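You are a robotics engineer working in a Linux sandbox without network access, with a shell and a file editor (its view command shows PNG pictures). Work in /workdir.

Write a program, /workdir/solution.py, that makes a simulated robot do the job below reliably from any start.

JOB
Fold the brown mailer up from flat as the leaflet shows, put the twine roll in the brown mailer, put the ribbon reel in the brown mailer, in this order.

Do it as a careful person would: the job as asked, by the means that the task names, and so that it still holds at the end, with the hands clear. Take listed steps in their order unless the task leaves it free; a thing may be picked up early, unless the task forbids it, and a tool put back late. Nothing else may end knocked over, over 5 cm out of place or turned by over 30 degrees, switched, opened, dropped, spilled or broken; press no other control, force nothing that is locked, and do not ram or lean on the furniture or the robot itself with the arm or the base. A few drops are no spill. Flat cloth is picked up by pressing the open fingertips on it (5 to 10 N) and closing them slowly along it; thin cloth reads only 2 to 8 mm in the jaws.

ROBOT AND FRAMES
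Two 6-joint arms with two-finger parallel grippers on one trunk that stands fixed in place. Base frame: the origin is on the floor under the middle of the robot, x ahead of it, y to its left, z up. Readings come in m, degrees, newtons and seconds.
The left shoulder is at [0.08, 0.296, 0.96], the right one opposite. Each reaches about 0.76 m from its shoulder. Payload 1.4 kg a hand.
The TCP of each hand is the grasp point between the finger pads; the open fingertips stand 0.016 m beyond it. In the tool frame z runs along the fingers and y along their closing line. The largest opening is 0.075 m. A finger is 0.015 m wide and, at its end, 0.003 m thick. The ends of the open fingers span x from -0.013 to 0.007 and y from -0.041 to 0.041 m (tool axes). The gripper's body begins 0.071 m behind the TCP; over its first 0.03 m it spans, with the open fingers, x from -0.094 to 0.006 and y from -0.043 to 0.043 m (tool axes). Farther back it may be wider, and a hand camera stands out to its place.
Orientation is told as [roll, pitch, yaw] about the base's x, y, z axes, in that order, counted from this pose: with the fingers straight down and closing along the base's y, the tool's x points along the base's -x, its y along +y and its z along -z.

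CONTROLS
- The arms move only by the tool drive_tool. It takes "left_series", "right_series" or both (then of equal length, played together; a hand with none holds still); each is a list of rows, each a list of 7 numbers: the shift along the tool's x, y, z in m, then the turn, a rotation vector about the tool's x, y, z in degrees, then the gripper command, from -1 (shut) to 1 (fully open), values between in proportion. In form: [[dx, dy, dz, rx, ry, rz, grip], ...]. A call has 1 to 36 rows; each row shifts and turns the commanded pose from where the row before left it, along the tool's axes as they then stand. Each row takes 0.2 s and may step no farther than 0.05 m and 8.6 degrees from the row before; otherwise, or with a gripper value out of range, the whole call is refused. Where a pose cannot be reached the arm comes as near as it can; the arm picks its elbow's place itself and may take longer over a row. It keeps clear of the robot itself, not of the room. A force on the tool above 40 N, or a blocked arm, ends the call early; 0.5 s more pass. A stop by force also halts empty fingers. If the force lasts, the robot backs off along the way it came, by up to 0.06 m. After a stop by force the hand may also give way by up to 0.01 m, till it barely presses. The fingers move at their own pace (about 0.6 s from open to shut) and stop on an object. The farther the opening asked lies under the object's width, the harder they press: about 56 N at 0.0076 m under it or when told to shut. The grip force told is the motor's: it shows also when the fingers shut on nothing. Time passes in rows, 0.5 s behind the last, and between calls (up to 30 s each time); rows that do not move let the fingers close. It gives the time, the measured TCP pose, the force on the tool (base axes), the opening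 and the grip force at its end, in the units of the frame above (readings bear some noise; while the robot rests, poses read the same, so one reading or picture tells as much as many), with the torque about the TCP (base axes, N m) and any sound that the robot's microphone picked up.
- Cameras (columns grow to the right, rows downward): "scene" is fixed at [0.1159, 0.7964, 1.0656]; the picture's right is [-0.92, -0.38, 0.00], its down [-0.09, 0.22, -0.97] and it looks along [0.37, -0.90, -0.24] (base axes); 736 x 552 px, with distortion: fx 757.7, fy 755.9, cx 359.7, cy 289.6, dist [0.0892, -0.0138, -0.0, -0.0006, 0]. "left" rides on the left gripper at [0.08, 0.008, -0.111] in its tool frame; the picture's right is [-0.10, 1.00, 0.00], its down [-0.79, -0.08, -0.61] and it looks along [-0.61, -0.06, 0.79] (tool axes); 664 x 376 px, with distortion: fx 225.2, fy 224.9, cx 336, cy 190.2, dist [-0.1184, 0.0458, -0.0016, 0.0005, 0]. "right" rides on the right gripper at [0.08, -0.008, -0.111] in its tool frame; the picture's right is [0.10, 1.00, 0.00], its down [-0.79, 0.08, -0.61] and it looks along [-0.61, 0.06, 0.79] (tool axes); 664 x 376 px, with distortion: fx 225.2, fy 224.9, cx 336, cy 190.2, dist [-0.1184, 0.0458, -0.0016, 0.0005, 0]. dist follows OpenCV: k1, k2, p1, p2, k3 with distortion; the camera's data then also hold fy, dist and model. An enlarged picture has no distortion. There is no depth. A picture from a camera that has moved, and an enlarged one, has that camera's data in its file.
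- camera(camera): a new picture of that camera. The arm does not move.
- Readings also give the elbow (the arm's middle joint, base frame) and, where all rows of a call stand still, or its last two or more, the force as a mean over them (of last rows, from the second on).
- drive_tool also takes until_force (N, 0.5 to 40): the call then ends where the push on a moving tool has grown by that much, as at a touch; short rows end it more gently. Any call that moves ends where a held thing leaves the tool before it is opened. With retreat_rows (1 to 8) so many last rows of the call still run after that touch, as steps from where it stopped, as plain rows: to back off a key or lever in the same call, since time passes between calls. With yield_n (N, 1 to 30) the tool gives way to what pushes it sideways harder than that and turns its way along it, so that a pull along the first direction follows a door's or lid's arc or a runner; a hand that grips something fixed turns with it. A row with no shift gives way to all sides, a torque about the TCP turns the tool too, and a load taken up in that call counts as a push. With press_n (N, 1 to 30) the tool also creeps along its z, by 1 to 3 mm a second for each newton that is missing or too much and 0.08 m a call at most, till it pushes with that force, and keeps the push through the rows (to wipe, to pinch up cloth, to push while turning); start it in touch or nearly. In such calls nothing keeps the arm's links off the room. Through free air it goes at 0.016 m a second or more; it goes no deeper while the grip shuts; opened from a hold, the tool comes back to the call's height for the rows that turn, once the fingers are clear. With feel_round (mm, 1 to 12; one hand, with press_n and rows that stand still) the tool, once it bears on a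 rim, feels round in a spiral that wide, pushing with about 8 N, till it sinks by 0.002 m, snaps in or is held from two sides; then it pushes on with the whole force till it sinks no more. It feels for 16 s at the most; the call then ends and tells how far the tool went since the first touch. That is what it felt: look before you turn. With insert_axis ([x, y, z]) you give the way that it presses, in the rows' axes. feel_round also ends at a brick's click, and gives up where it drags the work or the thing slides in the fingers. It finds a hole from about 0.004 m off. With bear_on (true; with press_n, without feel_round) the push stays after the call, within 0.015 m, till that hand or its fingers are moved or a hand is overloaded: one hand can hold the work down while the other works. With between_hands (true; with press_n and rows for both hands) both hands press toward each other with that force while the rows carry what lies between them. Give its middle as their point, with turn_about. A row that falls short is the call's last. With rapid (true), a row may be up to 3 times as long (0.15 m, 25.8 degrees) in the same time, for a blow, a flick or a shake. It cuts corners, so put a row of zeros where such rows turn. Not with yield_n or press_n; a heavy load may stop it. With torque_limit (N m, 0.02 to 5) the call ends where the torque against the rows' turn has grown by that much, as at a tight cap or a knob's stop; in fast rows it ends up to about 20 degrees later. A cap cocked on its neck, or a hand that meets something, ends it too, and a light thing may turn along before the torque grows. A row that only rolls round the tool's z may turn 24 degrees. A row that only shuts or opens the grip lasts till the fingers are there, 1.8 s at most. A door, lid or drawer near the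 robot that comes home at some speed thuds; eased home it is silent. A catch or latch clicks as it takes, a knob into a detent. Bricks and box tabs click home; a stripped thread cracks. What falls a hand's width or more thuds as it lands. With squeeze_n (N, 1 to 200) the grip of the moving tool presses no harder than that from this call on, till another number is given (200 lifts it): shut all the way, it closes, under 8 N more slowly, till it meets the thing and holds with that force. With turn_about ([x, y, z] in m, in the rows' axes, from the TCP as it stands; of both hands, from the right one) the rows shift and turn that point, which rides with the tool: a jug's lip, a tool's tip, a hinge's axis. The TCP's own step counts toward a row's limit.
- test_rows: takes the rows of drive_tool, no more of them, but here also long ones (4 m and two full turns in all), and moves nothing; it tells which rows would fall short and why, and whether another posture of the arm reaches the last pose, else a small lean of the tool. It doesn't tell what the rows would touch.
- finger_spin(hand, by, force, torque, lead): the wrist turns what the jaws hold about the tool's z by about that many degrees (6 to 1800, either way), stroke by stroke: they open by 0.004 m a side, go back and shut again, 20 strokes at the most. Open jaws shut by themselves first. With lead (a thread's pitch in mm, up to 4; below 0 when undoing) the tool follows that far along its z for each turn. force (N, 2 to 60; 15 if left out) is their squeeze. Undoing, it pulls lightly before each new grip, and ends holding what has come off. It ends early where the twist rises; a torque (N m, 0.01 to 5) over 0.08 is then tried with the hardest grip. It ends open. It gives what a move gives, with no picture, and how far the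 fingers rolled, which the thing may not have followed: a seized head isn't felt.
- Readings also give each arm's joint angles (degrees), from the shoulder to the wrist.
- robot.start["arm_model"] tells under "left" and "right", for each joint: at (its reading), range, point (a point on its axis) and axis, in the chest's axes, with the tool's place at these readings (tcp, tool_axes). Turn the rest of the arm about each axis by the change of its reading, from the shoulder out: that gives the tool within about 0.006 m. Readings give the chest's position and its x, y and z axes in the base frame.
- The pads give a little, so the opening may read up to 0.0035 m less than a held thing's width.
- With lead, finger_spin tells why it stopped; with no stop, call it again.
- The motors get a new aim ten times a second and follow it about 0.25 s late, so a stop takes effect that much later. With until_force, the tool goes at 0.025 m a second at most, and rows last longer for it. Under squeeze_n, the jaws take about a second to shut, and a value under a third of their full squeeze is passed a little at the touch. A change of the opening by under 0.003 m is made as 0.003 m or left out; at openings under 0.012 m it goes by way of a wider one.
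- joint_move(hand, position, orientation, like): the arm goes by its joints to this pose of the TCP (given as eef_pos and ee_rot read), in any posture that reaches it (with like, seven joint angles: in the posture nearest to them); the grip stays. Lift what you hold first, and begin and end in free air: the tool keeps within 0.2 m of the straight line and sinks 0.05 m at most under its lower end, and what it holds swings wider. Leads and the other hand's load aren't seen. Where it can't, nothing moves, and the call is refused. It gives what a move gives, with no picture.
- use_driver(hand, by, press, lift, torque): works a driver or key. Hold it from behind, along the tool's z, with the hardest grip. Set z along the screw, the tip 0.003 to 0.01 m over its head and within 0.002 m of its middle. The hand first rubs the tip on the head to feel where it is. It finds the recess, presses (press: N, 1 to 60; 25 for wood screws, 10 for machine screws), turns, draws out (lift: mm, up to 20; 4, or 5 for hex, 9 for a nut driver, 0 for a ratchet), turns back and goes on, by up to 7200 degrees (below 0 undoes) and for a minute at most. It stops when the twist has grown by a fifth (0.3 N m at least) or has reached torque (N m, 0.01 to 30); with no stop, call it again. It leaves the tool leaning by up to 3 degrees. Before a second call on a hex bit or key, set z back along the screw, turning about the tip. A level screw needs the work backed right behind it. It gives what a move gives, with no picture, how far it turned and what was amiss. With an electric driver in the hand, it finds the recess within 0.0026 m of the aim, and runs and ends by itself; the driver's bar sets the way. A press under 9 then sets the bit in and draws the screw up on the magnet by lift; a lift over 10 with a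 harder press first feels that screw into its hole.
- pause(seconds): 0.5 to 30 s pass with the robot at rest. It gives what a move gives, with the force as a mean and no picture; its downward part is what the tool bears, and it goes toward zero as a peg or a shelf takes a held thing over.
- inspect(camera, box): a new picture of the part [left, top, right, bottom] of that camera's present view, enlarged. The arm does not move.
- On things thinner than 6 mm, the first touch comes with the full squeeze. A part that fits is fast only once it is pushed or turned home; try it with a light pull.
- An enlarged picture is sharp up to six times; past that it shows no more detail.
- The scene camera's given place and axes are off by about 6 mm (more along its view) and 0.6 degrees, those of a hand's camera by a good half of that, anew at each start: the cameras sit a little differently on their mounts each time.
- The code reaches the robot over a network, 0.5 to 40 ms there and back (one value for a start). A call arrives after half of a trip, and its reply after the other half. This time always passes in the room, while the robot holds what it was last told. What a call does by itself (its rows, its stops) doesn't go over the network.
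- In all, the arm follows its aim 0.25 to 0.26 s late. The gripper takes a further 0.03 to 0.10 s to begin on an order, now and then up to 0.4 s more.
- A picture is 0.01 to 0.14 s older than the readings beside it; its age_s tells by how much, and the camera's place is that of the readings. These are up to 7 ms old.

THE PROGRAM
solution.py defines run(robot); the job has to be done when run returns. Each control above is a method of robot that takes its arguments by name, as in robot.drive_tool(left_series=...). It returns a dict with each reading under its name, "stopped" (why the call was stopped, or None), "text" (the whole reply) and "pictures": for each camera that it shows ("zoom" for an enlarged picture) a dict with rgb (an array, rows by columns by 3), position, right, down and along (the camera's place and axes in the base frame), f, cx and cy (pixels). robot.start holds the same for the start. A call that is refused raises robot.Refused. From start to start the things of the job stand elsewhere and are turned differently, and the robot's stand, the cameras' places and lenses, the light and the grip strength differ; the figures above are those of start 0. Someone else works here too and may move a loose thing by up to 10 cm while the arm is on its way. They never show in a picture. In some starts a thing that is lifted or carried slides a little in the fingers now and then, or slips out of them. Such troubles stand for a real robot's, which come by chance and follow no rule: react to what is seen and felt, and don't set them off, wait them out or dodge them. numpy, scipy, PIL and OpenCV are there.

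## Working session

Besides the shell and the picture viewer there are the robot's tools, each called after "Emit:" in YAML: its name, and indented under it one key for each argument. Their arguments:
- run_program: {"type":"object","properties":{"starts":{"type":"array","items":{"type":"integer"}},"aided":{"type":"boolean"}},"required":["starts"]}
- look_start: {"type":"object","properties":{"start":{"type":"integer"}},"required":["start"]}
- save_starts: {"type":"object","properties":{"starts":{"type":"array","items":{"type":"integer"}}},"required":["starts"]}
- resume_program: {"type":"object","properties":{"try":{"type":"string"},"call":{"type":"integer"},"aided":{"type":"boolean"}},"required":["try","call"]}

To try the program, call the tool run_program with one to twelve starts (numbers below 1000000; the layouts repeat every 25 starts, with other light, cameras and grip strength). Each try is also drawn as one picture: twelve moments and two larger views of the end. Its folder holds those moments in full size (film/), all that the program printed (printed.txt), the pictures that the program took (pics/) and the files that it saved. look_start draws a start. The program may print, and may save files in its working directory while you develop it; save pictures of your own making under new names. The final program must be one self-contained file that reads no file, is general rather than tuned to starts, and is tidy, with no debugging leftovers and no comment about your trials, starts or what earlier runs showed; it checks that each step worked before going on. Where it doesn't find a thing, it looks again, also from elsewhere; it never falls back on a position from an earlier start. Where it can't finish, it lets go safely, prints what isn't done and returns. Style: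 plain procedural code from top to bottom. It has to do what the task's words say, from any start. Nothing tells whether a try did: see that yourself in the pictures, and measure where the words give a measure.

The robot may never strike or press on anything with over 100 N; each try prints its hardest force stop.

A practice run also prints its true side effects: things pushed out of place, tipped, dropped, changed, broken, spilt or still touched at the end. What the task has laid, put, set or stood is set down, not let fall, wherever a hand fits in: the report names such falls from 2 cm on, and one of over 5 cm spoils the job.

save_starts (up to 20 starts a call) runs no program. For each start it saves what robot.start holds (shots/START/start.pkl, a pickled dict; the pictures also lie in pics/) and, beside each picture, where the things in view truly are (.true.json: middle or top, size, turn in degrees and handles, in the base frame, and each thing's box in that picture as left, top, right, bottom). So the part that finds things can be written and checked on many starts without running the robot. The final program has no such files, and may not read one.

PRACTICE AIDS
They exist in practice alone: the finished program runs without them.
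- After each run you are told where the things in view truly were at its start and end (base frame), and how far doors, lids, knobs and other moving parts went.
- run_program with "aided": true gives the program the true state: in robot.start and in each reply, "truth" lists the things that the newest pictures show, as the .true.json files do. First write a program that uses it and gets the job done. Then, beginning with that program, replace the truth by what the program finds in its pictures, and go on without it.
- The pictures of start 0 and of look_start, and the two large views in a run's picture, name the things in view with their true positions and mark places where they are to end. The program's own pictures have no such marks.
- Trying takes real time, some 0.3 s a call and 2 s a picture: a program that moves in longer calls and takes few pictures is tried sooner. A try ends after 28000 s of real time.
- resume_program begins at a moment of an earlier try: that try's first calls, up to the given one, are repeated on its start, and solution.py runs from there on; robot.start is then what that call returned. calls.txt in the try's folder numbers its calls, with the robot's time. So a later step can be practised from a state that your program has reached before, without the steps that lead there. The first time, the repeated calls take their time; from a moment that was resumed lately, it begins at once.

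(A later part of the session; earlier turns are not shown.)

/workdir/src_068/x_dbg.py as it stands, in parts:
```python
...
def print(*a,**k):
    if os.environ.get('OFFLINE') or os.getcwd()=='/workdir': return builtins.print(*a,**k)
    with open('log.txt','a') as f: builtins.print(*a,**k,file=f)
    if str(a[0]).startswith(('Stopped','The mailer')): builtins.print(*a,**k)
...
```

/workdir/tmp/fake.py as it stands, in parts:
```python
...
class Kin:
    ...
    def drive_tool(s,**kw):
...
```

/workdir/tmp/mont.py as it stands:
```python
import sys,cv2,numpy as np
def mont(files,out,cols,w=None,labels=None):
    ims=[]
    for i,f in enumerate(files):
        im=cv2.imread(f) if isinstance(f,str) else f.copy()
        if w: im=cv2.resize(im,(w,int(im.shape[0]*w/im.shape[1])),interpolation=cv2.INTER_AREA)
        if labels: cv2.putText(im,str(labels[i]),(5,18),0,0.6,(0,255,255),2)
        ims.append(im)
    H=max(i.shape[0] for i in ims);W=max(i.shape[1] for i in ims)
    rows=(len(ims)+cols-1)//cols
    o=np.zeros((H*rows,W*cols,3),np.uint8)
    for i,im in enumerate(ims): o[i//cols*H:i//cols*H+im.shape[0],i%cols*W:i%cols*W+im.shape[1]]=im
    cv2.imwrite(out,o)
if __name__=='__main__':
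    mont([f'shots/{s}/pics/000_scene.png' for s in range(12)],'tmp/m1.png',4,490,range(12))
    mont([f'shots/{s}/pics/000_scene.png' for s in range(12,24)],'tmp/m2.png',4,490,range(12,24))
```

View /workdir/runs/068_start215/film.png

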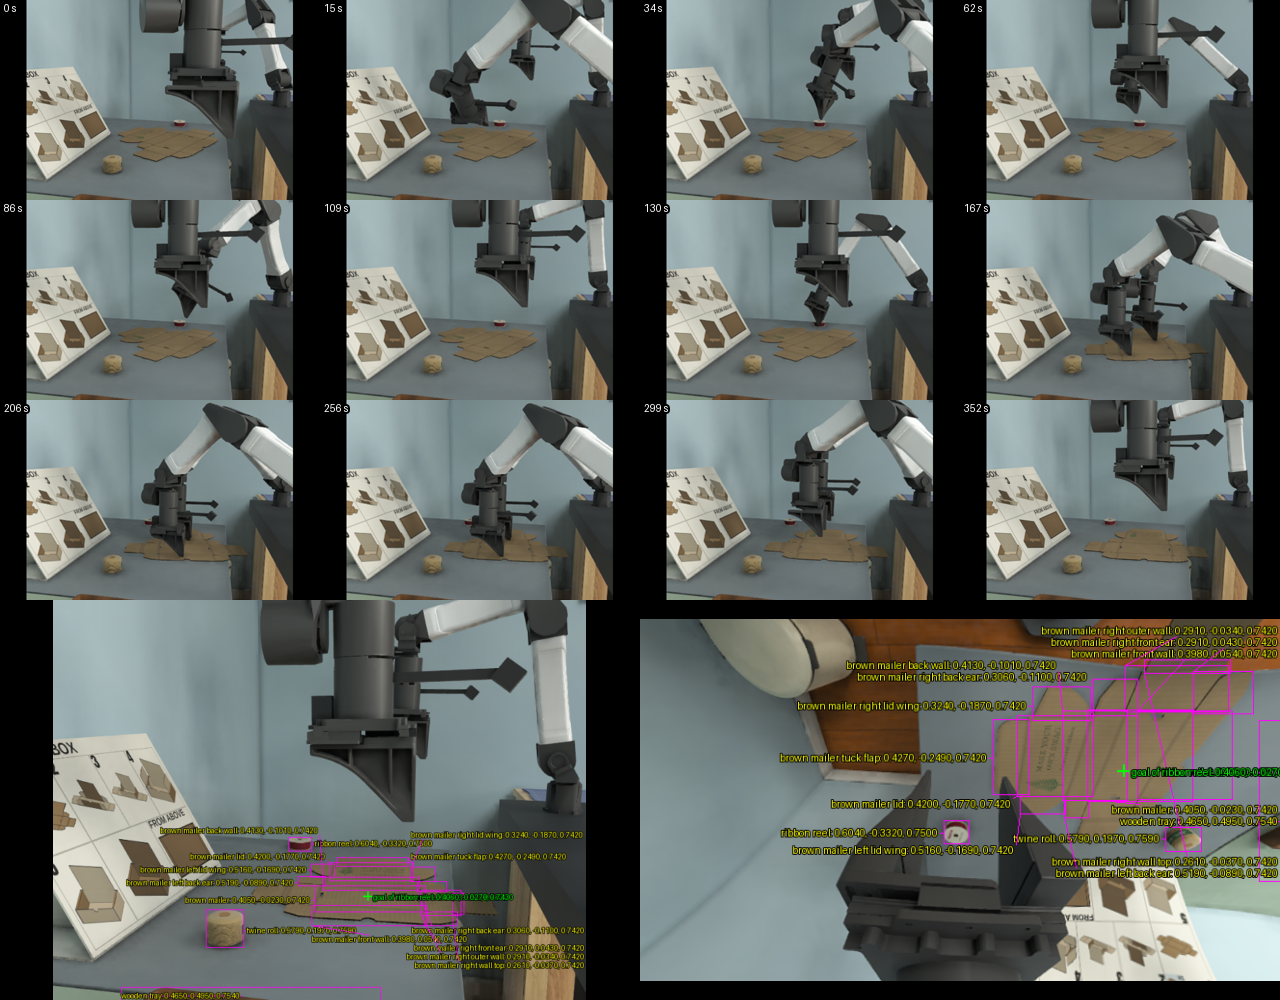

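View /workdir/runs/068_start219/film.png

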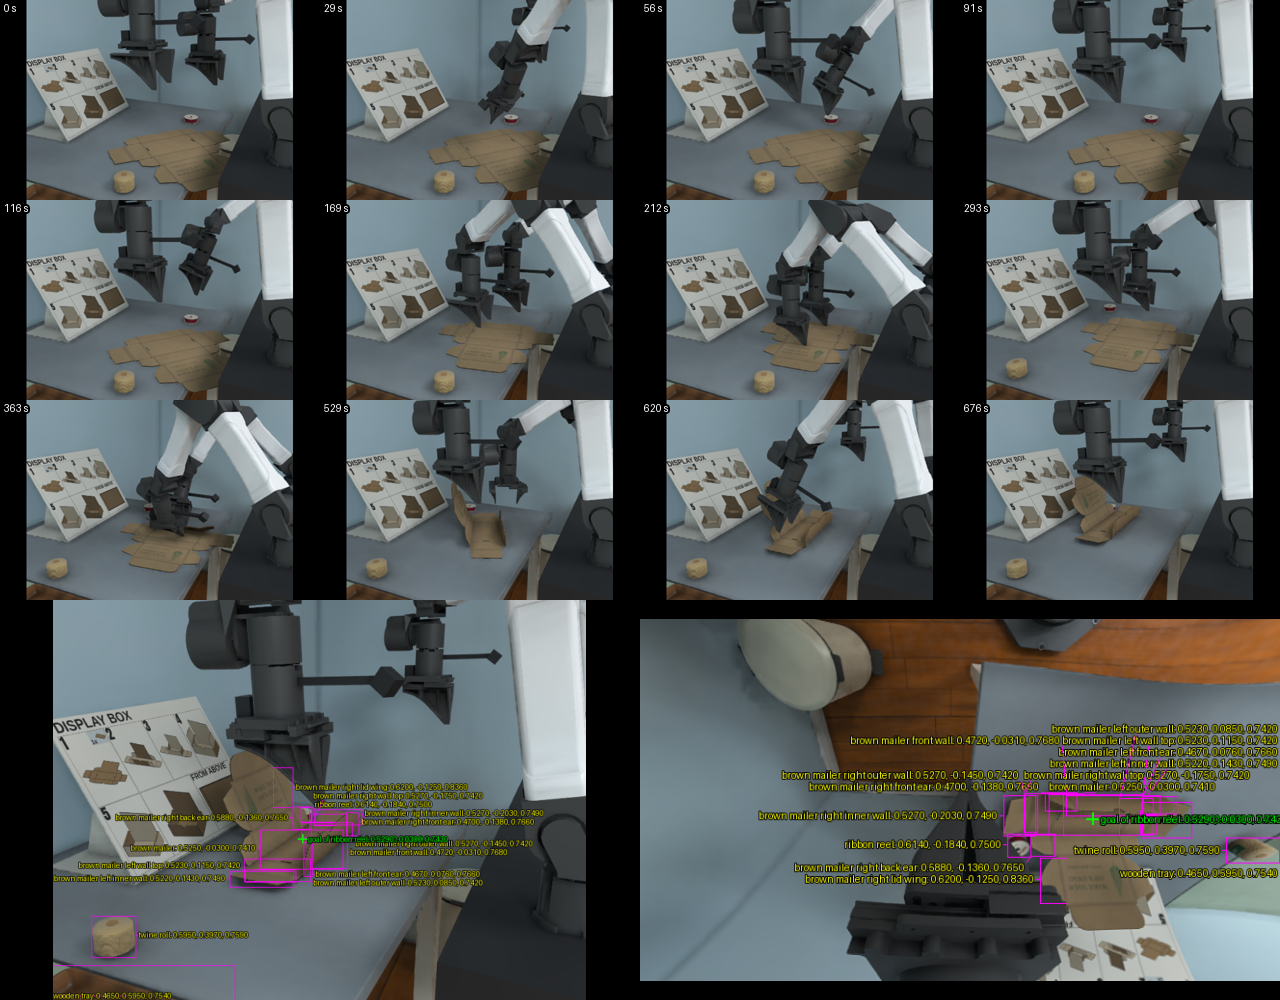

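```bash
cd /workdir; cat runs/068_start219/printed.txt; tail -32 runs/068_start219/calls.txt | cut -c1-330; ls runs/068_start219/pics | tail -22; cat src/x_dbg.py
```

```text
Stopped, because the mailer is no longer seen as it should stand. Not done: fold the mailer, put the twine roll in the mailer, put the ribbon reel in the mailer.
421 637.3 s drive_tool
422 638.8 s drive_tool
423 639.6 s drive_tool
424 640.6 s pause
425 641.6 s pause
426 641.7 s camera
427 642.5 s drive_tool
428 644.0 s drive_tool
429 645.0 s drive_tool
430 647.2 s drive_tool
431 649.4 s drive_tool
432 650.5 s drive_tool
433 652.2 s drive_tool
434 653.5 s drive_tool
435 654.6 s drive_tool
436 655.8 s drive_tool
437 657.1 s drive_tool
438 659.5 s drive_tool
439 660.2 s joint_move
440 661.0 s drive_tool
441 662.0 s pause
442 663.0 s pause
443 663.1 s camera
444 663.2 s camera
445 664.4 s pause
446 664.4 s camera
447 667.0 s drive_tool
448 670.0 s drive_tool
449 671.5 s drive_tool
450 672.2 s drive_tool
451 675.4 s drive_tool
452 676.1 s joint_move
395_right.json
395_right.png
408_right.json
408_right.png
415_right.json
415_right.png
427_right.json
427_right.png
440_right.json
440_right.png
446_left.json
446_left.png
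459_left.json
459_left.png
472_left.json
472_left.png
490_right.json
490_right.png
491_scene.json
491_scene.png
493_left.json
493_left.png

import pickle, os, time
np.set_printoptions(precision=2,suppress=True,linewidth=170)
def bright(pic,k=1):
    im=pic['rgb'].astype(float); g=np.log(0.45)/np.log(max(im.mean(),10)/255); im=(255*(im/255)**min(g,1)).astype(np.uint8)
    return cv2.resize(im[:,:,::-1],None,fx=k,fy=k)
def draw(pic,X=None,ang={},k=1,edges=True):
    im=bright(pic,k)
    if 'robot' in pic:
        cs,_=cv2.findContours(cv2.resize(pic['robot'],None,fx=k,fy=k).astype(np.uint8),cv2.RETR_LIST,cv2.CHAIN_APPROX_NONE); cv2.drawContours(im,cs,-1,(0,200,0),1)
    if X is None: return im
    T=panels(X,ang)
    for n,p in BLANK.items():
        R,t=T[n]
        for l in p['loops']:
            l=(l[:,None]+(np.roll(l,-1,0)-l)[:,None]*np.arange(6)[None,:,None]/6).reshape(-1,3)
            P=l@R.T+t; ok=in_view(pic,P,-30); q=np.round(((project(pic,P)+.5)*k-.5)*8).astype(np.int32)
            for i in range(len(q)):
                if ok[i] and ok[i-1]: cv2.line(im,tuple(map(int,q[i])),tuple(map(int,q[i-1])),(255,255,0),1,cv2.LINE_AA,3)
    if edges:
        for e in find_edges(pic,T,3)[1]: cv2.circle(im,(int((e[0]+.5)*k),int((e[1]+.5)*k)),1,(0,0,255),-1)
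    return im
def mont(ims,cols=3,w=640,labels=None,path='/workdir/tmp/m1.png'):
    ims=[cv2.resize(i,(w,int(i.shape[0]*w/i.shape[1])),interpolation=cv2.INTER_AREA) for i in ims]; h=max(i.shape[0] for i in ims)
    out=np.zeros((h*((len(ims)+cols-1)//cols),w*cols,3),np.uint8)
    for k,i in enumerate(ims):
        if labels: cv2.putText(i,str(labels[k]),(4,16),0,.55,(0,255,255),2)
        out[k//cols*h:k//cols*h+i.shape[0],k%cols*w:k%cols*w+w]=i
    cv2.imwrite(path,out)
class Fake:
    def __init__(s,start): s.start=start
def shot(s):
    import json,glob
    st=pickle.load(open(f'/workdir/shots/{s}/start.pkl','rb')); setup(Fake(st)); T={}
    for f in glob.glob(f'/workdir/shots/{s}/pics/*.true.json'):
        for t in json.load(open(f))['things']: T[t['name']]=t
    return st,T
SH={'front':'F','back':'B','lid':'lid','tuck':'tuck'}
TN={'front':'front wall','back':'back wall','lid':'lid','tuck':'tuck flap'}
for _h in HANDS:
    for _a,_b,_c in (('front ear','front ear','fe'),('back ear','back ear','be'),('wing','lid wing','w'),('outer','outer wall','o'),('top','wall top','t'),('inner','inner wall','i')):
        TN[_h+' '+_a]=_h+' '+_b; SH[_h+' '+_a]=_h[0]+_c
def truth():
    T={t['name']:t for t in (S['last'].get('truth') or [])}
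    if S.get('truth'): T={t['name']:t for t in S['truth']}; S['last']['truth']=S['truth']; S['truth']=None
    return T
def tfolds():
    T=truth(); return {k:T['brown mailer '+n]['now'] for k,n in TN.items() if 'brown mailer '+n in T}
def tX():
    m=truth().get('brown mailer')
    if not m: return None
    R,t=flat_pose(*m['centre'][:2],m['yaw'])
    if 'gauge' not in S: Q=S['X'][0]@R.T; S['gauge']=(Q,S['X'][1]-Q@t)
    Q,d=S['gauge']; return Q@R,Q@t+d
def rep(tag,h=None,F=None,tip=(-4,0,16)):
    f=tfolds(); P=S.setdefault('shown',{}); s=' '.join(f'{SH[k]}{v:.0f}' for k,v in f.items() if abs(v-P.get(k,0))>1.4); P.update({k:v for k,v in f.items() if abs(v-P.get(k,0))>1.4}); e=ms=''
    if h: F=F or S['X']; e=f" {h[0]}:{np.round(tip_place(h,F,tip)).astype(int).tolist()} f{np.round(F[0].T@S['last'][h+'_ft_force']).astype(int).tolist()}".replace(', ',',')
    X=tX()
    if X:
        m=truth()['brown mailer']; d=np.round(S['X'][0].T@(X[1]-S['X'][1])*1000+[0,0,(m['centre'][2]-.7415)*1000]).astype(int); dy=wrap(yaw_of(X)-yaw_of(S['X']))
        if np.abs(d).max()>1 or abs(dy)>1.2 or m['tilt']: ms=f"M{d.tolist()} y{dy:.0f} t{m['tilt']}".replace(', ',',')
    if ms==S.get('ms'): ms=''
    else: S['ms']=ms
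    snd=[l[:80] for l in S['last']['text'].split('\n') if 'sound' in l or 'heard' in l]
    print(tag,'|',s,'|',ms,e,*snd)
def keep(pic):
    S['n']=S.get('n',0)+1
    pickle.dump((dict({k:v for k,v in pic.items() if k not in ('red','yellow','light','warm','card','robot')}),tX(),tfolds(),{k:S[k] for k in ('arm','offset','mount','cast','X','folds')}),open(f"v{S['n']:03d}.pkl",'wb'))
def cheat(cam):
    pic=look(cam); S['folds'].update(tfolds()); X=tX()
    F=fit([pic],X,S['folds'],{k:2 for k,v in S['folds'].items() if v>3},(4,4,1,.3,.3,2),(6,4,3,3))
    S['X']=flat_pose(*F['X'][1][:2],yaw_of(F['X'])); keep(pic)
    print('  seen',cam,S['X'][1][:2]*1000,round(yaw_of(S['X']),1),'vs truth',(F['X'][1]-X[1])*1000,round(wrap(yaw_of(F['X'])-yaw_of(X)),1),F['hits'],round(F['share'],2))
class Count:
    def __init__(s,r,n=0): s.r=r; s.n=n; s.start=r.start; s.Refused=r.Refused
    def __getattr__(s,k):
        def f(**kw):
            out=getattr(s.r,k)(**kw); s.n+=1; return out
        return f
def mark(name):
    print('== MARK',name,'call',S['robot'].n,'t',S['last']['time_s'])
    pickle.dump(({k:v for k,v in S.items() if k not in ('robot','truth','picture')},S['robot'].n),open(f'{name}.pkl','wb'))
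def restore(robot,run,name):
    import glob
    D,n=pickle.load(open(glob.glob(f'/workdir/runs/{run}*/{name}.pkl')[0],'rb')); S.update(D); S['robot']=Count(robot,n)

def titem(name):
    t=truth().get(name)
    if not t or 'gauge' not in S: return ''
    Q,d=S['gauge']; return f"true{np.round((Q@A(*t['centre'])+d-[0,0,TABLE])*1000).astype(int).tolist()} tilt{t.get('tilt')}"
def told(pic,F):
    keep(pic); X=tX(); f=tfolds()
    e=f"d{np.round(F['X'][0].T@(F['X'][1]-X[1])*1000).astype(int).tolist()} y{wrap(yaw_of(F['X'])-yaw_of(X)):.1f}".replace(', ',',') if X else ''
    print(f"  SEE{S['n']}",pic['camera'],np.round(F['X'][1][:2]*1000).astype(int).tolist(),round(yaw_of(F['X'])),e,F['hits'],round(F['share'],2),' '.join(f"{SH[k]}{F['folds'][k]:.0f}"+(f"/{f[k]:.0f}" if k in f and abs(f[k]-F['folds'][k])>2.5 else '') for k in F['folds'] if F['folds'][k] and not k.endswith('ear')))
import builtins,sys
def print(*a,**k):
    if os.environ.get('OFFLINE') or os.getcwd()=='/workdir': return builtins.print(*a,**k)
    with open('log.txt','a') as f: builtins.print(*a,**k,file=f)
    if str(a[0]).startswith(('Stopped','The mailer')): builtins.print(*a,**k)
def fine(tag,h=None,F=None,tip=(-4,0,16)):
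    f=tfolds(); P=S.setdefault('fine',{}); S.setdefault('shown',{}).update(f)
    ch={k:v for k,v in f.items() if abs(v-P.get(k,0))>0.55 and k not in ('lid','tuck') and not k.endswith('wing')}; P.update(ch)
    rep(tag+' '+' '.join(f'{SH[k]}{v:.1f}' for k,v in ch.items()),h,F,tip)
```

```bash
cd /workdir; cat src/b_vis.py src/c_cal.py; cat tmp/x65.py; cat tmp/zm.py
```

```text
# ---------------------------------------------------------------- the blank

THICK = 0.003


def make_blank():
    """Panels in mm: u along the box, v toward the lid. Each has its parent, hinge and outline."""
    ear = [(85, 54.4), (127.6, 54.6), (131.3, 58.5), (131.3, 86.5), (106.6, 100.5), (85, 102.2)]
    wing = [(77, 107), (83.9, 108.2), (91.4, 111.7), (99.5, 118.5), (107.6, 128.1), (120.1, 148.7),
            (120, 180.8), (77, 196.6)]
    outer = [(88.2, -51.5), (94, -52.7), (141.3, -52.7), (141.3, 52.7), (94, 52.7), (88.2, 51.5)]
    top = [(141.3, -48.8), (148.2, -48.4), (148.2, 48.4), (141.3, 48.8)]
    inner = [(148.2, -48.4), (197.8, -45.6), (197.8, -10), (200.6, -8), (200.6, 8), (197.8, 10),
             (197.8, 45.6), (148.2, 48.4)]

    def both(half):
        return half + [(-u, v) for u, v in half[::-1] if u]

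    parts = {
        'base': (None, (0, 0), (1, 0), both([(88.2, -51.5), (88.2, 51.5)])),
        'front': ('base', (0, -51.5), (-1, 0),
                  both([(0, -93.2), (5.5, -94.6), (9.6, -98.6), (10.9, -104), (85, -104), (85, -51.5)])),
        'back': ('base', (0, 51.5), (1, 0), both([(84.8, 51.5), (84.8, 104.5)])),
        'lid': ('back', (0, 104.5), (1, 0), both([(77, 104.5), (77, 204.5)])),
        'tuck': ('lid', (0, 204.5), (1, 0),
                 both([(72, 204.5), (72, 228), (70.6, 236.1), (65.8, 243.4), (58.6, 248), (50.6, 249.7)]))}
    for h, s in SIDE.items():
        for name, parent, hinge, shape in (
                ('front ear', 'front', 85, [(u, -v) for u, v in ear]), ('back ear', 'back', 85, ear),
                ('wing', 'lid', 77, wing), ('outer', 'base', 88.2, outer),
                ('top', h + ' outer', 141.3, top), ('inner', h + ' top', 148.2, inner)):
            parts[h + ' ' + name] = parent, (s * hinge, 0), (0, -s), [(s * u, v) for u, v in shape]
    blank = {}
    for name, (parent, point, axis, shape) in parts.items():
        shape = np.array(shape, float)
        if cv2.contourArea(shape.astype(np.float32), True) < 0:
            shape = shape[::-1]
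        loops = [shape]
        if name == 'base':
            loops += [A([-1, 1], [1, 1], [1, -1], [-1, -1]) * [2.35, 10.85] + [u, 0] for u in (-81.2, 81.2)]
        loops = [np.c_[loop / 1000, np.full(len(loop), THICK / 2)] for loop in loops]
        points, tangents = [], []
        for loop in loops:
            for a, b in zip(loop, np.roll(loop, -1, 0)):
                n = max(1, round(np.linalg.norm(b - a) / 0.004))
                points += [a + (b - a) * (i + 0.5) / n for i in range(n)]
                tangents += [unit(b - a)] * n
        blank[name] = dict(parent=parent, point=A(*point, THICK * 500) / 1000, axis=A(*axis, 0), loops=loops,
                           points=np.array(points), tangents=np.array(tangents),
                           chain=blank[parent]['chain'] + [name] if parent else [])
    return blank


BLANK = make_blank()


def panels(X, folds):
    """The pose of every panel, from the base's pose and the folds in degrees."""
    T = {'base': X}
    for name, p in BLANK.items():
        if p['parent']:
            R, t = T[p['parent']]
            Q = rot(*(p['axis'] * folds.get(name, 0.)))
            T[name] = R @ Q, t + R @ (p['point'] - Q @ p['point'])
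    return T


# ---------------------------------------------------------------- pictures

def camera_pose(pic):
    return np.stack([pic['right'], pic['down'], pic['along']], 1), np.array(pic['position'])


def corrected(pic, offset, mount):
    """Where the camera of a picture stood, given the arm's joint offsets and the mount's error."""
    R, t = pic['told']
    if pic['camera'] in HANDS:
        q, (p, Q), _ = pic['arms'][pic['camera']]
        p1, Q1 = shifted(pic['camera'], q, (p, Q), offset)
        R, t = Q1 @ Q.T @ R, p1 + Q1 @ Q.T @ (t - p)
    return R @ rot(*mount[3:]), t + R @ mount[:3] / 1000


def place_camera(pic):
    R, pic['position'] = corrected(pic, S['offset'].get(pic['camera']), S['mount'][pic['camera']])
    pic['right'], pic['down'], pic['along'] = R.T
    return pic


def project(pic, P):
    P = np.atleast_2d(P) - pic['position']
    z = P @ pic['along']
    x, y = P @ pic['right'] / z, P @ pic['down'] / z
    k1, k2, p1, p2 = pic.get('dist', np.zeros(5))[:4]
    r2 = x * x + y * y
    g = 1 + k1 * r2 + k2 * r2 * r2
    x, y = x * g + 2 * p1 * x * y + p2 * (r2 + 2 * x * x), y * g + p1 * (r2 + 2 * y * y) + 2 * p2 * x * y
    return np.stack([pic['f'] * x + pic['cx'], pic.get('fy', pic['f']) * y + pic['cy']], 1)


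def in_view(pic, P, margin=0):
    d = np.atleast_2d(P) - pic['position']
    z, q, size = d @ pic['along'], project(pic, P), A(*pic['rgb'].shape[1::-1])
    return ((z > 0.02) & (np.linalg.norm(d, axis=1) < 2.4 * z)
            & np.all((q > margin) & (q < size - 1 - margin), 1))


def sample(image, q):
    q = np.clip(q, -1e4, 1e4).astype(np.float32)
    grid = q.reshape(q.shape[0], -1, 2)
    return cv2.remap(image, grid[..., 0], grid[..., 1], cv2.INTER_LINEAR,
                     borderMode=cv2.BORDER_REPLICATE).reshape(q.shape[:-1])


def pixels(pic, P):
    """Fixed-point pixels for drawing; what lies beside or behind the camera goes far out of the picture."""
    d = P - pic['position']
    z = d @ pic['along']
    ahead = np.linalg.norm(d - z[:, None] * pic['along'], axis=1) / 2.3 + 1e-3
    return np.round(project(pic, P + np.maximum(ahead - z, 0)[:, None] * pic['along']) * 8).astype(np.int32)


def hand_parts(opening):
    """The hand as convex lumps, in the tool's axes."""
    def block(xs, ys, zs):
        return [(x, y, z) for x in xs for y in ys for z in zs]

    parts = [block((-96, 8), (-48, 48), (-60, -84)), block((-78, -10), (-34, 34), (-84, -200)),
             block((-20, 90), (-6, 6), (-112, -128))]
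    for s in (-1, 1):
        levels = [block(xs, (s * opening / 2, s * (opening / 2 + thick)), (z,)) for xs, thick, z in (
            ((-10, 1), 3, 16), ((-33, 4), 14, -15), ((-50, 5), 20, -26), ((-92, 7), 30, -41), ((-92, 7), 30, -60))]
        parts += [a + b for a, b in zip(levels, levels[1:])]
    return [np.array(part, float) / 1000 for part in parts]


def robot_mask(pic):
    """Where the robot may hide the table."""
    mask = np.zeros(pic['rgb'].shape[:2], np.uint8)
    cube = A(*[(x, y, z) for x in (-1, 1) for y in (-1, 1) for z in (-1, 1)])
    for h, (q, pose, opening) in pic['arms'].items():
        p, R = shifted(h, q, pose, S['offset'][h])
        parts = [part @ R.T + p for part in hand_parts(opening)]
        if h == pic['camera']:
            parts = parts[:2] + parts[3:]
        else:
            points = forward(h, q + S['offset'][h])[2]
            parts += [np.r_[a + 0.032 * cube, b + 0.032 * cube] for a, b in zip(points[1:], points[2:])]
            parts.append((A(0.09, 0, -0.12) + 0.018 * cube) @ R.T + p)
        for part in parts:
            if ((part - pic['position']) @ pic['along']).max() > 0.01:
                cv2.fillConvexPoly(mask, cv2.convexHull(pixels(pic, part)), 1, shift=3)
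    spare = int(min(pic['f'] * (0.03 if pic['camera'] in HANDS else 0.006), 30))
    return cv2.dilate(mask, np.ones((2 * spare + 1,) * 2)).astype(np.float32)


def read_colours(pic):
    image = cv2.GaussianBlur(pic['rgb'].astype(np.float32), (0, 0), 0.8)
    L, cast = np.log(image + 3), np.float32(S['cast'].get(pic['camera'], (0, 0)))
    pic['red'], pic['yellow'] = L[..., 0] - L[..., 1] - cast[0], L[..., 1] - L[..., 2] - cast[1]
    pic['light'] = image.mean(2)
    pic['warm'] = pic['red'] + pic['yellow']
    pic['card'] = np.clip((pic['warm'] + 0.02) / 0.38, 0, 1) * np.clip((0.45 - pic['red']) / 0.18, 0, 1)


def develop(pic, camera):
    pic = {k: np.array(v) if isinstance(v, list) else v for k, v in pic.items()}
    pic.update(camera=camera, told=camera_pose(pic), arms={h: (joints(h), reading(h), width(h)) for h in HANDS})
    place_camera(pic)
    read_colours(pic)
    pic['robot'] = robot_mask(pic)
    return pic


def wait(seconds):
    S['last'] = listen(S['robot'].pause(seconds=seconds))


def look(camera):
    """A picture, taken once the camera's arm has come to rest."""
    for _ in range(4 if camera in HANDS else 0):
        before = reading(camera)[0]
        wait(0.5)
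        if np.linalg.norm(reading(camera)[0] - before) < 0.0005:
            break
    reply = listen(S['robot'].camera(camera=camera))
    S['truth'] = reply.get('truth')  # DEV
    return develop(reply['pictures'][camera], camera)


# ---------------------------------------------------------------- fitting the mailer to pictures

def silhouette(pic, T):
    mask = np.zeros(pic['rgb'].shape[:2], np.uint8)
    for name, (R, t) in T.items():
        loops = [(a[:, None] + (np.roll(a, -1, 0) - a)[:, None] * np.arange(4)[:, None] / 4).reshape(-1, 3)
                 for a in BLANK[name]['loops']]
        for face in (-THICK / 2, THICK / 2):
            cv2.fillPoly(mask, [pixels(pic, (a + A(0, 0, face)) @ R.T + t) for a in loops], 1, shift=3)
    return mask.astype(np.float32)


def find_edges(pic, T, reach):
    """Points of the model's outline, with the card's edge found near each, its normal and its panel;
    and how many points should have been seen."""
    P = np.vstack([BLANK[n]['points'] @ R.T + t for n, (R, t) in T.items()])
    along = np.vstack([BLANK[n]['tangents'] @ R.T for n, (R, t) in T.items()])
    face = np.vstack([np.tile(R[:, 2], (len(BLANK[n]['points']), 1)) for n, (R, t) in T.items()])
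    names = np.concatenate([[n] * len(BLANK[n]['points']) for n in T])
    outward = unit(np.cross(along, P - pic['position']))
    outward *= np.sign(np.sum(outward * np.cross(along, face), 1))[:, None]
    P = P + face * np.sign(np.sum(outward * face, 1))[:, None] * THICK / 2
    ok = in_view(pic, P, 4)
    q = np.where(ok[:, None], project(pic, P), 0)
    t = unit(project(pic, P + 1e-4 * along) - q)
    n = project(pic, P + 1e-4 * outward) - q
    n = unit(n - t * np.sum(n * t, 1)[:, None])
    mask = silhouette(pic, T)
    ok &= (sample(mask, q + 2.5 * n) < 0.3) & (sample(mask, q + 4 * n) < 0.3) & (sample(mask, q - 2 * n) > 0.5)
    P, q, n, t, names = P[ok], q[ok], n[ok], t[ok], names[ok]
    if not len(P):
        return P, q, n, names, 0
    due = np.sum(sample(pic['robot'], q) < 0.5)
    k = 8
    s = np.arange(-reach - k / 2, reach + k / 2 + 0.1, 0.5)
    line = q[:, None] + s[:, None] * n[:, None]
    profile = sum(sample(pic['card'], line + j * t[:, None]) for j in (-1.5, 0, 1.5)) / 3
    total, i = np.cumsum(np.c_[np.zeros(len(P)), profile], 1), np.arange(k, len(s) - k)
    drop = ((total[:, i] - total[:, i - k]) - (total[:, i + k + 1] - total[:, i + 1])) / k
    drop *= sample(pic['robot'], line[:, i]) < 0.5
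    best = i[np.argmax(drop * (1 - 0.3 * (s[i] / reach) ** 2), 1)]
    window = profile[np.arange(len(P))[:, None], best[:, None] + np.arange(-k, k + 1)]
    high, low = window[:, :3].mean(1), window[:, -3:].mean(1)
    part = np.clip((window - low[:, None]) / np.maximum(high - low, 0.05)[:, None], 0, 1)
    edge = q + (s[best] + 0.5 * (part.sum(1) - k - 0.5))[:, None] * n
    ok = (drop[np.arange(len(P)), best - k] > 0.35) & (high > 0.55)
    ok &= np.all((edge > 4) & (edge < A(*mask.shape[::-1]) - 5), 1)
    return P[ok], edge[ok], n[ok], names[ok], due


def fit(pics, X, folds, loose, spread, reaches=(24, 24, 16, 10, 6, 4, 3, 3)):
    """Fit the pose and the loose folds ({name: degrees of doubt}) to the card's outline.
    spread is the doubt about the pose: three shifts in mm and three turns in degrees."""
    folds, names = dict(folds), list(loose)
    prior = np.r_[A(*spread[:3]) / 1000, np.radians([*spread[3:], *loose.values()])] ** -2.
    moved = np.zeros(len(prior))
    for reach in reaches:
        T, rows, gaps, due = panels(X, folds), [], [], 0
        for pic in pics:
            scale = max(1, pic['f'] / 400)
            P, edge, n, panel, wanted = find_edges(pic, T, int(np.ceil(reach * scale ** (1 if reach > 4 else 0.5))))
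            q = project(pic, P)
            G = np.stack([np.sum((project(pic, P + 1e-5 * d) - q) * n, 1) / 1e-5 for d in np.eye(3)], 1)
            J = np.c_[G, np.cross(P - X[1], G), np.zeros((len(P), len(names)))]
            for j, name in enumerate(names):
                R, t = T[name]
                arm = np.cross(R @ BLANK[name]['axis'], P - R @ BLANK[name]['point'] - t)
                J[:, 6 + j] = np.sum(arm * G, 1) * np.isin(panel, [c for c in BLANK if name in BLANK[c]['chain']])
            rows.append(J / scale)
            gaps.append(np.sum((edge - q) * n, 1) / scale)
            due += wanted
        J, gap, noise, d = np.vstack(rows), np.concatenate(gaps), max(0.6, reach / 6), np.zeros(len(prior))
        for k in range(8):
            w = (1 + ((gap - J @ d) / (noise * (3 if k < 2 else 1))) ** 2) ** (-1. if k < 5 else -2.) / (3 * noise) ** 2
            H = J.T @ (J * w[:, None]) + np.diag(prior)
            d = np.linalg.solve(H, J.T @ (w * gap) - moved * prior)
        moved += d
        X = rot(*np.degrees(d[3:6])) @ X[0], X[1] + d[:3]
        for j, name in enumerate(names):
            folds[name] = folds.get(name, 0.) + np.degrees(d[6 + j])
    hits = np.sum(np.abs(gap - J @ d) < 1.5)
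    return dict(X=X, folds=folds, cov=np.linalg.inv(H), hits=hits, share=hits / max(due, 1))


CELL = 0.004
GRID = np.stack(np.meshgrid(np.arange(0.1, 0.9, CELL), np.arange(-0.6, 0.7, CELL), indexing='ij'), 2)


def from_above(pic, layer, height):
    """A layer of the picture as it lies on a level plane, and which cells are in plain view."""
    P = np.c_[GRID.reshape(-1, 2), np.full(GRID[..., 0].size, TABLE + height)]
    q = project(pic, P).reshape(GRID.shape)
    return sample(layer, q), in_view(pic, P, 2).reshape(GRID.shape[:2]) & (sample(pic['robot'], q) < 0.5)


def search_flat(pic, yaws):
    """Likely poses of the flat blank anywhere on the table, the best first."""
    card, seen = from_above(pic, 2 * pic['card'] - 1, THICK)
    card, found = np.pad(np.where(seen, card, 0).astype(np.float32), 70), []
    for yaw in yaws:
        shape = np.zeros((141, 141), np.uint8)
        for p in BLANK.values():
            corners = (p['loops'][0] @ rot(z=yaw).T)[:, 1::-1] / CELL + 70
            cv2.fillPoly(shape, [np.round(corners * 8).astype(np.int32)], 1, shift=3)
        pattern = 2 * shape.astype(np.float32) - cv2.dilate(shape, np.ones((11, 11)))
        score = cv2.matchTemplate(card, pattern, cv2.TM_CCORR)
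        peak = np.unravel_index(np.argmax(score), score.shape)
        found.append((score[peak], yaw, peak))
    found.sort(reverse=True)
    return [flat_pose(*GRID[peak], yaw) for i, (_, yaw, peak) in enumerate(found)
            if all(abs(wrap(yaw - better[1])) > 6 for better in found[:i])][:4]


def learn_cast(pic, T):
    """The camera's colour cast, from the known colour of the card."""
    card = (cv2.erode(silhouette(pic, T), np.ones((9, 9))) > 0) & (pic['robot'] < 0.5)
    if pic['camera'] not in S['cast'] and card.sum() > 2000:
        S['cast'][pic['camera']] = np.median(pic['red'][card]) - 0.16, np.median(pic['yellow'][card]) - 0.27


# ---------------------------------------------------------------- calibration on the flat blank

VIEWS = ((0, 0, 0), (0, -22, 12), (0, 20, 25), (0, 48, 0), (30, 40, 10), (50, 15, 0), (90, -10, 0), (90, -25, 20),
         (80, 0, 25), (45, -10, 20), (0, -5, 28), (-35, 15, 10))
FREE = (20, 20, 20, 5, 5, 5)


def view_pose(target, R, distance=0.26):
    """A pose with these axes from which a hand's camera sees the target, fingers well above the table."""
    sight = R @ A(-0.35, 0, 0.94)
    p = target - distance * sight - R @ A(0.08, 0, -0.111)
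    lowest = min((part @ R.T + p)[:, 2].min() for part in hand_parts(0))
    return p + sight / sight[2] * max(0, TABLE + 0.085 - lowest), R


def sight_flat(pic, near=None):
    """The flat blank's pose as this picture alone tells it."""
    yaws = range(0, 360, 4) if near is None else yaw_of(near) + np.arange(-12, 13, 4)
    for X in search_flat(pic, yaws) + ([] if near is None else [near]):
        F = fit([pic], X, {}, {}, FREE)
        if F['hits'] > 90 and F['share'] > 0.75:
            learn_cast(pic, panels(F['X'], {}))
            return F
    return None


def find_flat():
    """The flat blank's pose to within a few centimetres."""
    for h in (None, 'right', 'left'):
        if h:
            approach(h, (*view_pose(A(0.48, 0, TABLE), stance(0, 0, 15), 0.33), 0))
        F = sight_flat(look(h or 'scene'))
        if h:
            retire(h)
        if F:
            return flat_pose(*F['X'][1][:2], yaw_of(F['X']))
    return None


def solve_errors(views, X):
    """Joint offsets, camera mounts and the blank's pose that best explain all views of it."""
    weights = [np.linalg.inv(np.linalg.cholesky(F['cov'] + play(pic, F))) for pic, F in views]

    def unpack(x):
        return (dict(left=x[0:6], right=x[6:12]), dict(left=x[12:18], right=x[18:24], scene=x[24:30]),
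                flat_pose(X[1][0] + x[30] / 1000, X[1][1] + x[31] / 1000, yaw_of(X) + x[32]))

    def misfit(x):
        offset, mount, (R, t) = unpack(x)
        out = []
        for (pic, F), weight in zip(views, weights):
            Rc, tc = corrected(pic, offset.get(pic['camera']), mount[pic['camera']])
            Rp, tp = camera_pose(pic)
            Q = Rp @ Rc.T
            out.append(weight @ np.r_[tp + Q @ (t - tc) - F['X'][1], np.radians(rotvec(Q @ R @ F['X'][0].T))])
        prior = np.r_[[0.7, 0.7, 1.5, 2.5, 2.5, 2.5] * 2, [3.5, 3.5, 5, 0.4, 0.4, 0.4] * 2, 6, 6, 10, 0.7, 0.7, 0.7,
                      50, 50, 10]
        return np.r_[np.concatenate(out), x / prior]

    solution = least_squares(misfit, np.zeros(33), loss='soft_l1', f_scale=2.5)
    S['offset'], S['mount'], S['X'] = unpack(solution.x)
    return np.sqrt(np.mean(solution.fun[:-33].reshape(-1, 6) ** 2, 1))


def play(pic, F):
    """How much a camera's place wavers from view to view, as a doubt about what it sees."""
    d = F['X'][1] - pic['position']
    lever = np.eye(6)
    lever[:3, 3:] = np.cross(np.eye(3), d).T
    return lever @ np.diag(np.r_[[0.0008] * 3, np.radians([0.12] * 3)] ** 2) @ lever.T


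def calibrate():
    """Learn the errors of arms and cameras from many views of the flat blank. False if it moved meanwhile."""
    X = find_flat()
    if X is None:
        return False
    first = look('scene')
    views = [(first, sight_flat(first, X))]
    target = np.clip(X[1] + X[0] @ A(0, 0.05, 0), [0.42, -0.08, 0], [0.5, 0.08, 1])
    for h in HANDS:
        s = SIDE[h]
        for az, tilt, lean in VIEWS:
            poses = [view_pose(target - k * A(0.02, 0.02 * s, 0), stance(s * az, s * tilt, lean)) for k in range(5)]
            poses = [pose for pose in poses if inverse(h, *pose)[1] > 8]
            if poses and go(h, *swing(h, *poses[0], 0), step=0.045):
                pic = look(h)
                views.append((pic, sight_flat(pic, X)))
        retire(h)
    last = look('scene')
    views.append((last, sight_flat(last, X)))
    if views[0][1] and views[-1][1]:
        before, after = (project(last, BLANK['base']['points'] @ F['X'][0].T + F['X'][1])
                         for _, F in (views[0], views[-1]))
        if np.linalg.norm(after - before, axis=1).mean() > 2.5:
            return False
    views = [view for view in views if view[1]]
    if len(views) < 10:
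        return False
    misfit = solve_errors(views, X)
    print('misfit', np.round(np.sort(misfit)[-4:], 1), len(views))  # DEV
    return all(sum(pic['camera'] == h and m < 3 for (pic, F), m in zip(views, misfit)) >= 5 for h in HANDS)

def utab(h):
    f=tfolds()
    if h+' outer' not in f or h+' top' not in f or h+' inner' not in f: return 'u?'
    o,t,i=f[h+' outer'],f[h+' top'],f[h+' inner']
    return f'o{o:.1f} t{t:.1f} i{i:.1f} u{88.2+53.1*cos(o)+6.9*cos(o+t)+52.4*cos(o+t+i):.2f}'
def close_side(h):
    clicks, z = S['clicks'], np.clip(S['seen'][h + ' outer'] / 3, 5, 12)
    go(h, side_point(h, -85, 62, 50, 75), side_point(h, -70, 22, 50, 75), still=1)
    side_way(h, (-62, z, 50, 75), (-50, z, 50, 75), (-44, 17, 50, 75, 0.5, 0.5), (-36, 28, 53, 75, 1.2, 1),
             (-22, 37, 58, 75, 2.3, 1))
    extra = np.zeros(2)
    for z, tilt, opening, inward, down in ((39, 58, 75, 2.2, 0), (38, 56, 52, 2, 0), (37, 38, 44, 1.4, 0.5),
                                           (36, 19, 35, 0.9, 1.3), (34, 0, 27, 0.6, 2), (25, 0, 26, 0.6, 3.5)):
        side_way(h, (-2, z, tilt, opening, inward + extra[0], extra[1] - down))
        extra += np.clip(0.12 * (A(-2, z) - outer_tip(h)), -0.6, 0.6)
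    shut_wall(h)
    mark('shut')
    tests(h)
def say(tag,h): print(tag,f'w{width(h):.2f} g{S["last"][h+"_grip_force"]:.1f}',utab(h),f'z{outer_tip(h)[1]:.0f}','CLICK' if 'click' in S['last']['text'] else '')
def tests(h):
    say('shut',h)
    go(h, wall_grip(h, 24, 15), step=0.005, still=2, squeeze_n=200)
    go(h, wall_grip(h, 45, 15), step=0.005, still=1); say('open',h)
    z=45+np.clip(44-outer_tip(h)[1],-5,5)
    go(h, wall_grip(h, z, 15), step=0.005, still=1); say('open',h)
    set_grip(h,0,still=5,squeeze_n=7); say('shut',h)
    for f in (3,6,9,12,15,18,22):
        go(h, wall_grip(h, 42, None,f), step=0.003, still=1); say(f'  f {f} {S["last"][h+"_ft_force"][2]:.0f}',h)
    raise Stuck('end')
def run(robot):
    S.clear(); restore(robot,'063_start52','shut'); S['last']=robot.start
    try: tests('right')
    except Stuck as e: print('Stopped',e)
import sys,glob,cv2,numpy as np
sys.path.insert(0,'/workdir/tmp')
from mont import mont
run=sys.argv[1] if len(sys.argv)>1 and sys.argv[1]!='-' else sorted(glob.glob('/workdir/runs/*'),key=lambda s:int(s.split('/')[-1].split('_')[0]))[-1]
if not run.startswith('/'): run=glob.glob(f'/workdir/runs/{run}*')[0]
pat=sys.argv[2] if len(sys.argv)>2 else '*'
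cols=int(sys.argv[3]) if len(sys.argv)>3 else 4
w=int(sys.argv[4]) if len(sys.argv)>4 else 490
f=[x for x in sorted(glob.glob(f'{run}/pics/{pat}.png')) if '/000_' not in x] if '/' not in pat else sorted(glob.glob(f'{run}/{pat}.png'))
if len(sys.argv)>5: f=eval('f['+sys.argv[5]+']')
ims=[]
for x in f:
    im=cv2.imread(x).astype(float); g=np.log(0.45)/np.log(max(im.mean(),10)/255); ims.append((255*(im/255)**min(g,1)).astype(np.uint8))
mont(ims,'/workdir/tmp/m1.png',cols,w,[x.split('/')[-1][:-4] for x in f]); print(run,len(f))
```

```bash
cd /workdir; python3 tmp/zm.py 068_start219 '4[4-9]*' 3 600; for f in 440_right 446_left 459_left 472_left 490_right; do cat runs/068_start219/pics/$f.json | tr -d ' \n' | cut -c1-260; echo; done; head -5 runs/068_start219/calls.txt; grep -n -i -E 'stop|force|block' runs/068_start219/calls.txt | head
```

```text
/workdir/runs/068_start219 7
{"position":[0.3098,-0.1578,0.9048],"right":[-0.0933,0.9946,-0.0457],"down":[0.418,0.0808,0.9048],"along":[0.9036,0.0653,-0.4233],"f":225.2,"cx":336.0,"cy":190.2,"fy":224.9,"dist":[-0.1184,0.0458,-0.0016,0.0005,0],"model":"radial","age_s":0.077}

{"position":[0.312,0.1856,0.9083],"right":[0.0913,0.9957,0.0154],"down":[0.4212,-0.0526,0.9055],"along":[0.9024,-0.0761,-0.4242],"f":225.2,"cx":336.0,"cy":190.2,"fy":224.9,"dist":[-0.1184,0.0458,-0.0016,0.0005,0],"model":"radial","age_s":0.075}

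{"position":[0.313,0.1906,0.9051],"right":[0.0859,0.9961,0.0206],"down":[0.4198,-0.055,0.906],"along":[0.9035,-0.0692,-0.4229],"f":225.2,"cx":336.0,"cy":190.2,"fy":224.9,"dist":[-0.1184,0.0458,-0.0016,0.0005,0],"model":"radial","age_s":0.101}

{"position":[0.3119,0.1847,0.9055],"right":[0.0721,0.9972,0.0225],"down":[0.4213,-0.051,0.9055],"along":[0.904,-0.0558,-0.4237],"f":225.2,"cx":336.0,"cy":190.2,"fy":224.9,"dist":[-0.1184,0.0458,-0.0016,0.0005,0],"model":"radial","age_s":0.081}

{"position":[0.3081,-0.157,0.9181],"right":[-0.1089,0.9932,-0.0423],"down":[0.4133,0.0839,0.9067],"along":[0.904,0.0812,-0.4196],"f":225.2,"cx":336.0,"cy":190.2,"fy":224.9,"dist":[-0.1184,0.0458,-0.0016,0.0005,0],"model":"radial","age_s":0.09}

1 0.9 s joint_move
2 2.2 s joint_move
3 2.2 s camera
4 2.9 s camera
5 5.3 s drive_tool
```

View /workdir/tmp/m1.png

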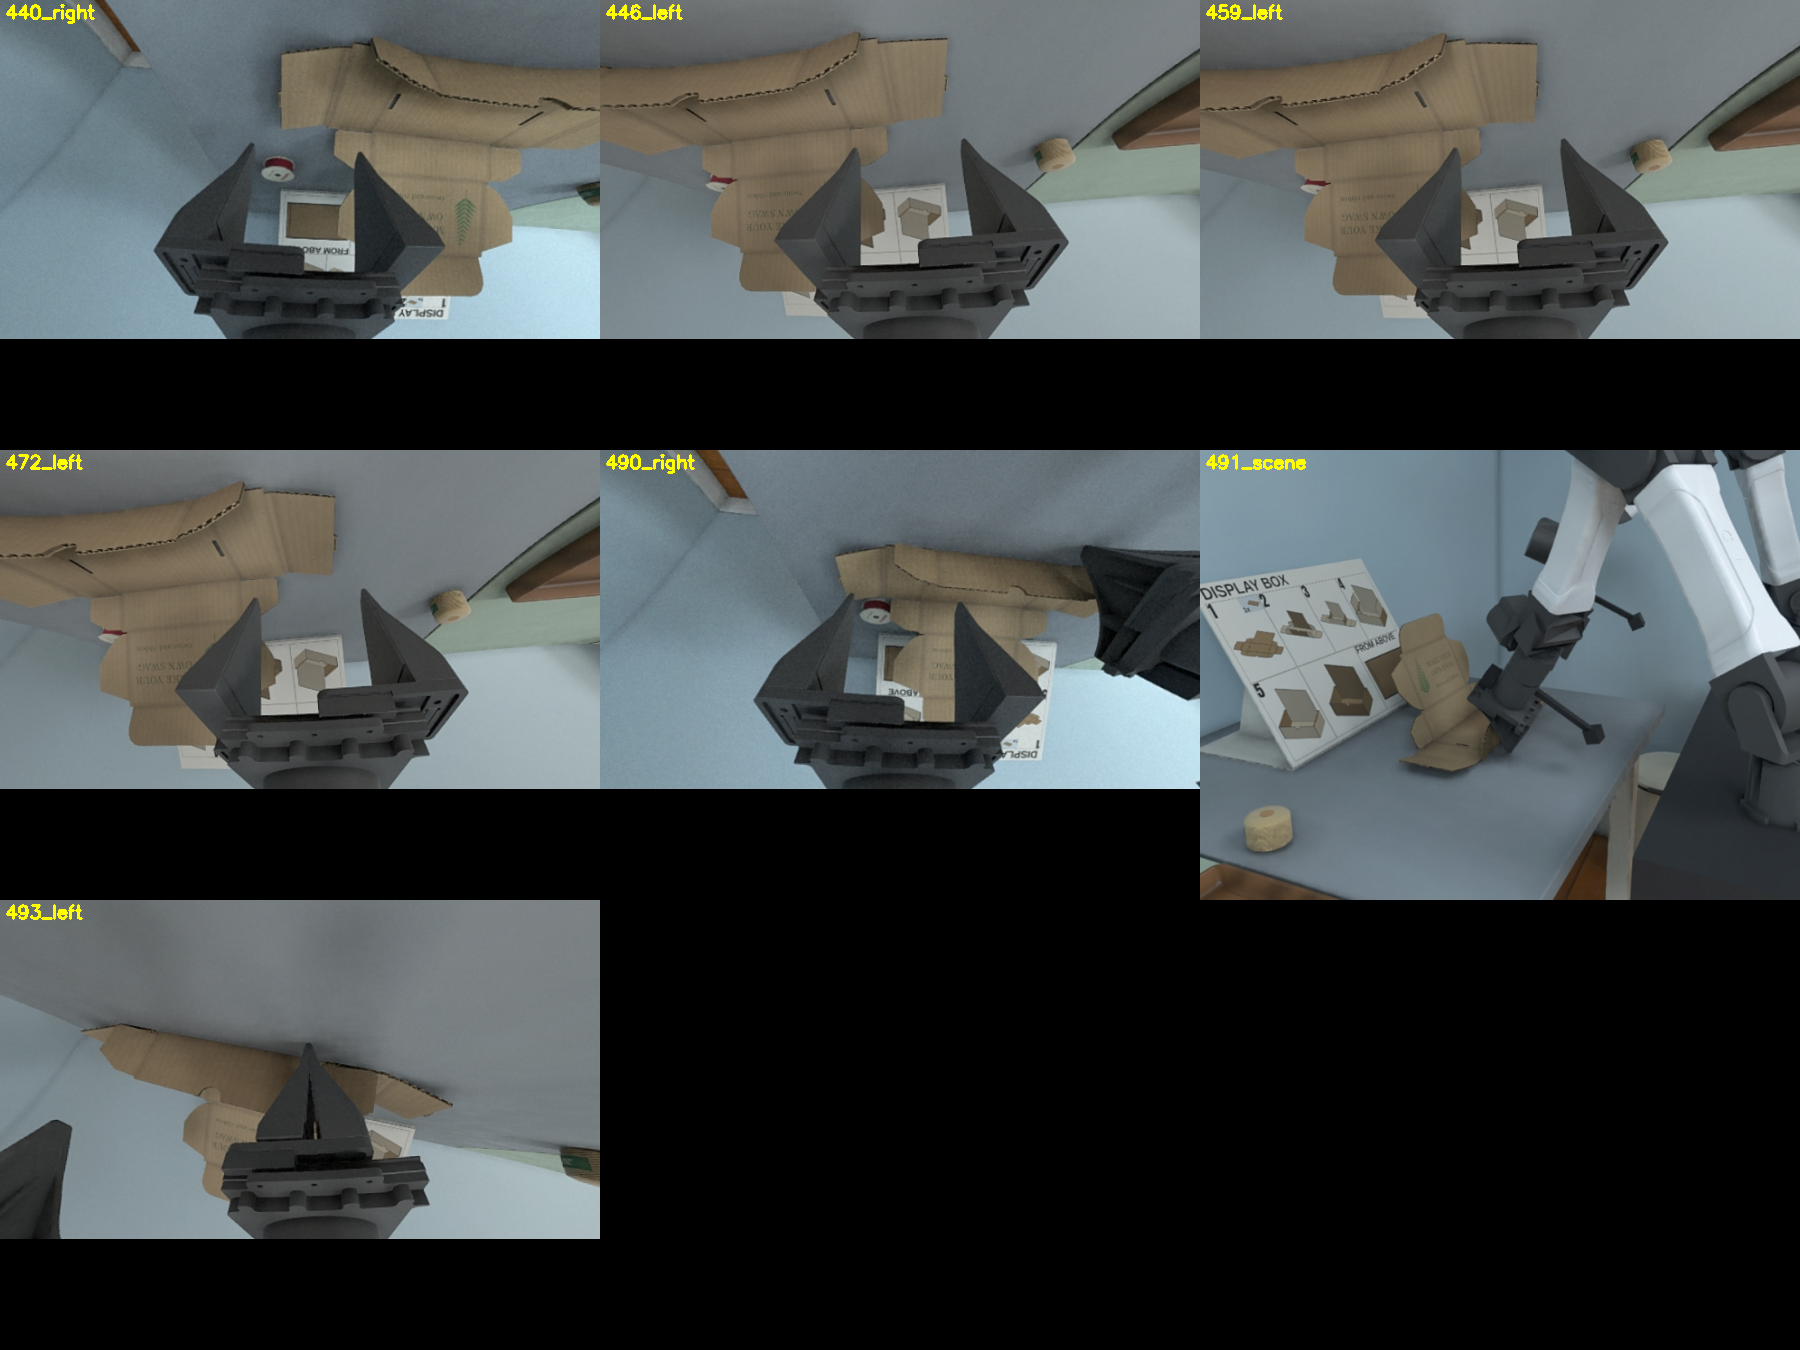

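```bash
cd /workdir; cat > solution.py <<'EOF'
import numpy as np
def show(tag, r):
    T = {t['name']: t for t in (r.get('truth') or [])}
    m, f = T.get('brown mailer'), T.get('brown mailer front wall')
    print(tag, r.get('time_s'), r.get('left_eef_pos'), r.get('left_ee_rot'), r.get('left_width'), r.get('left_ft_force'), r.get('stopped'), m and (m['centre'], m['yaw'], m['tilt']), f and f['now'])
def run(robot):
    show('start', robot.start)
    show('pic', robot.camera(camera='scene'))
    robot.camera(camera='left')
    for i in range(8):
        show(i, robot.drive_tool(left_series=[[0, 0, 0.01, 0, 0, 0, -1]]))
    show('pic', robot.camera(camera='scene'))
EOF
```

```text
(no output)
```

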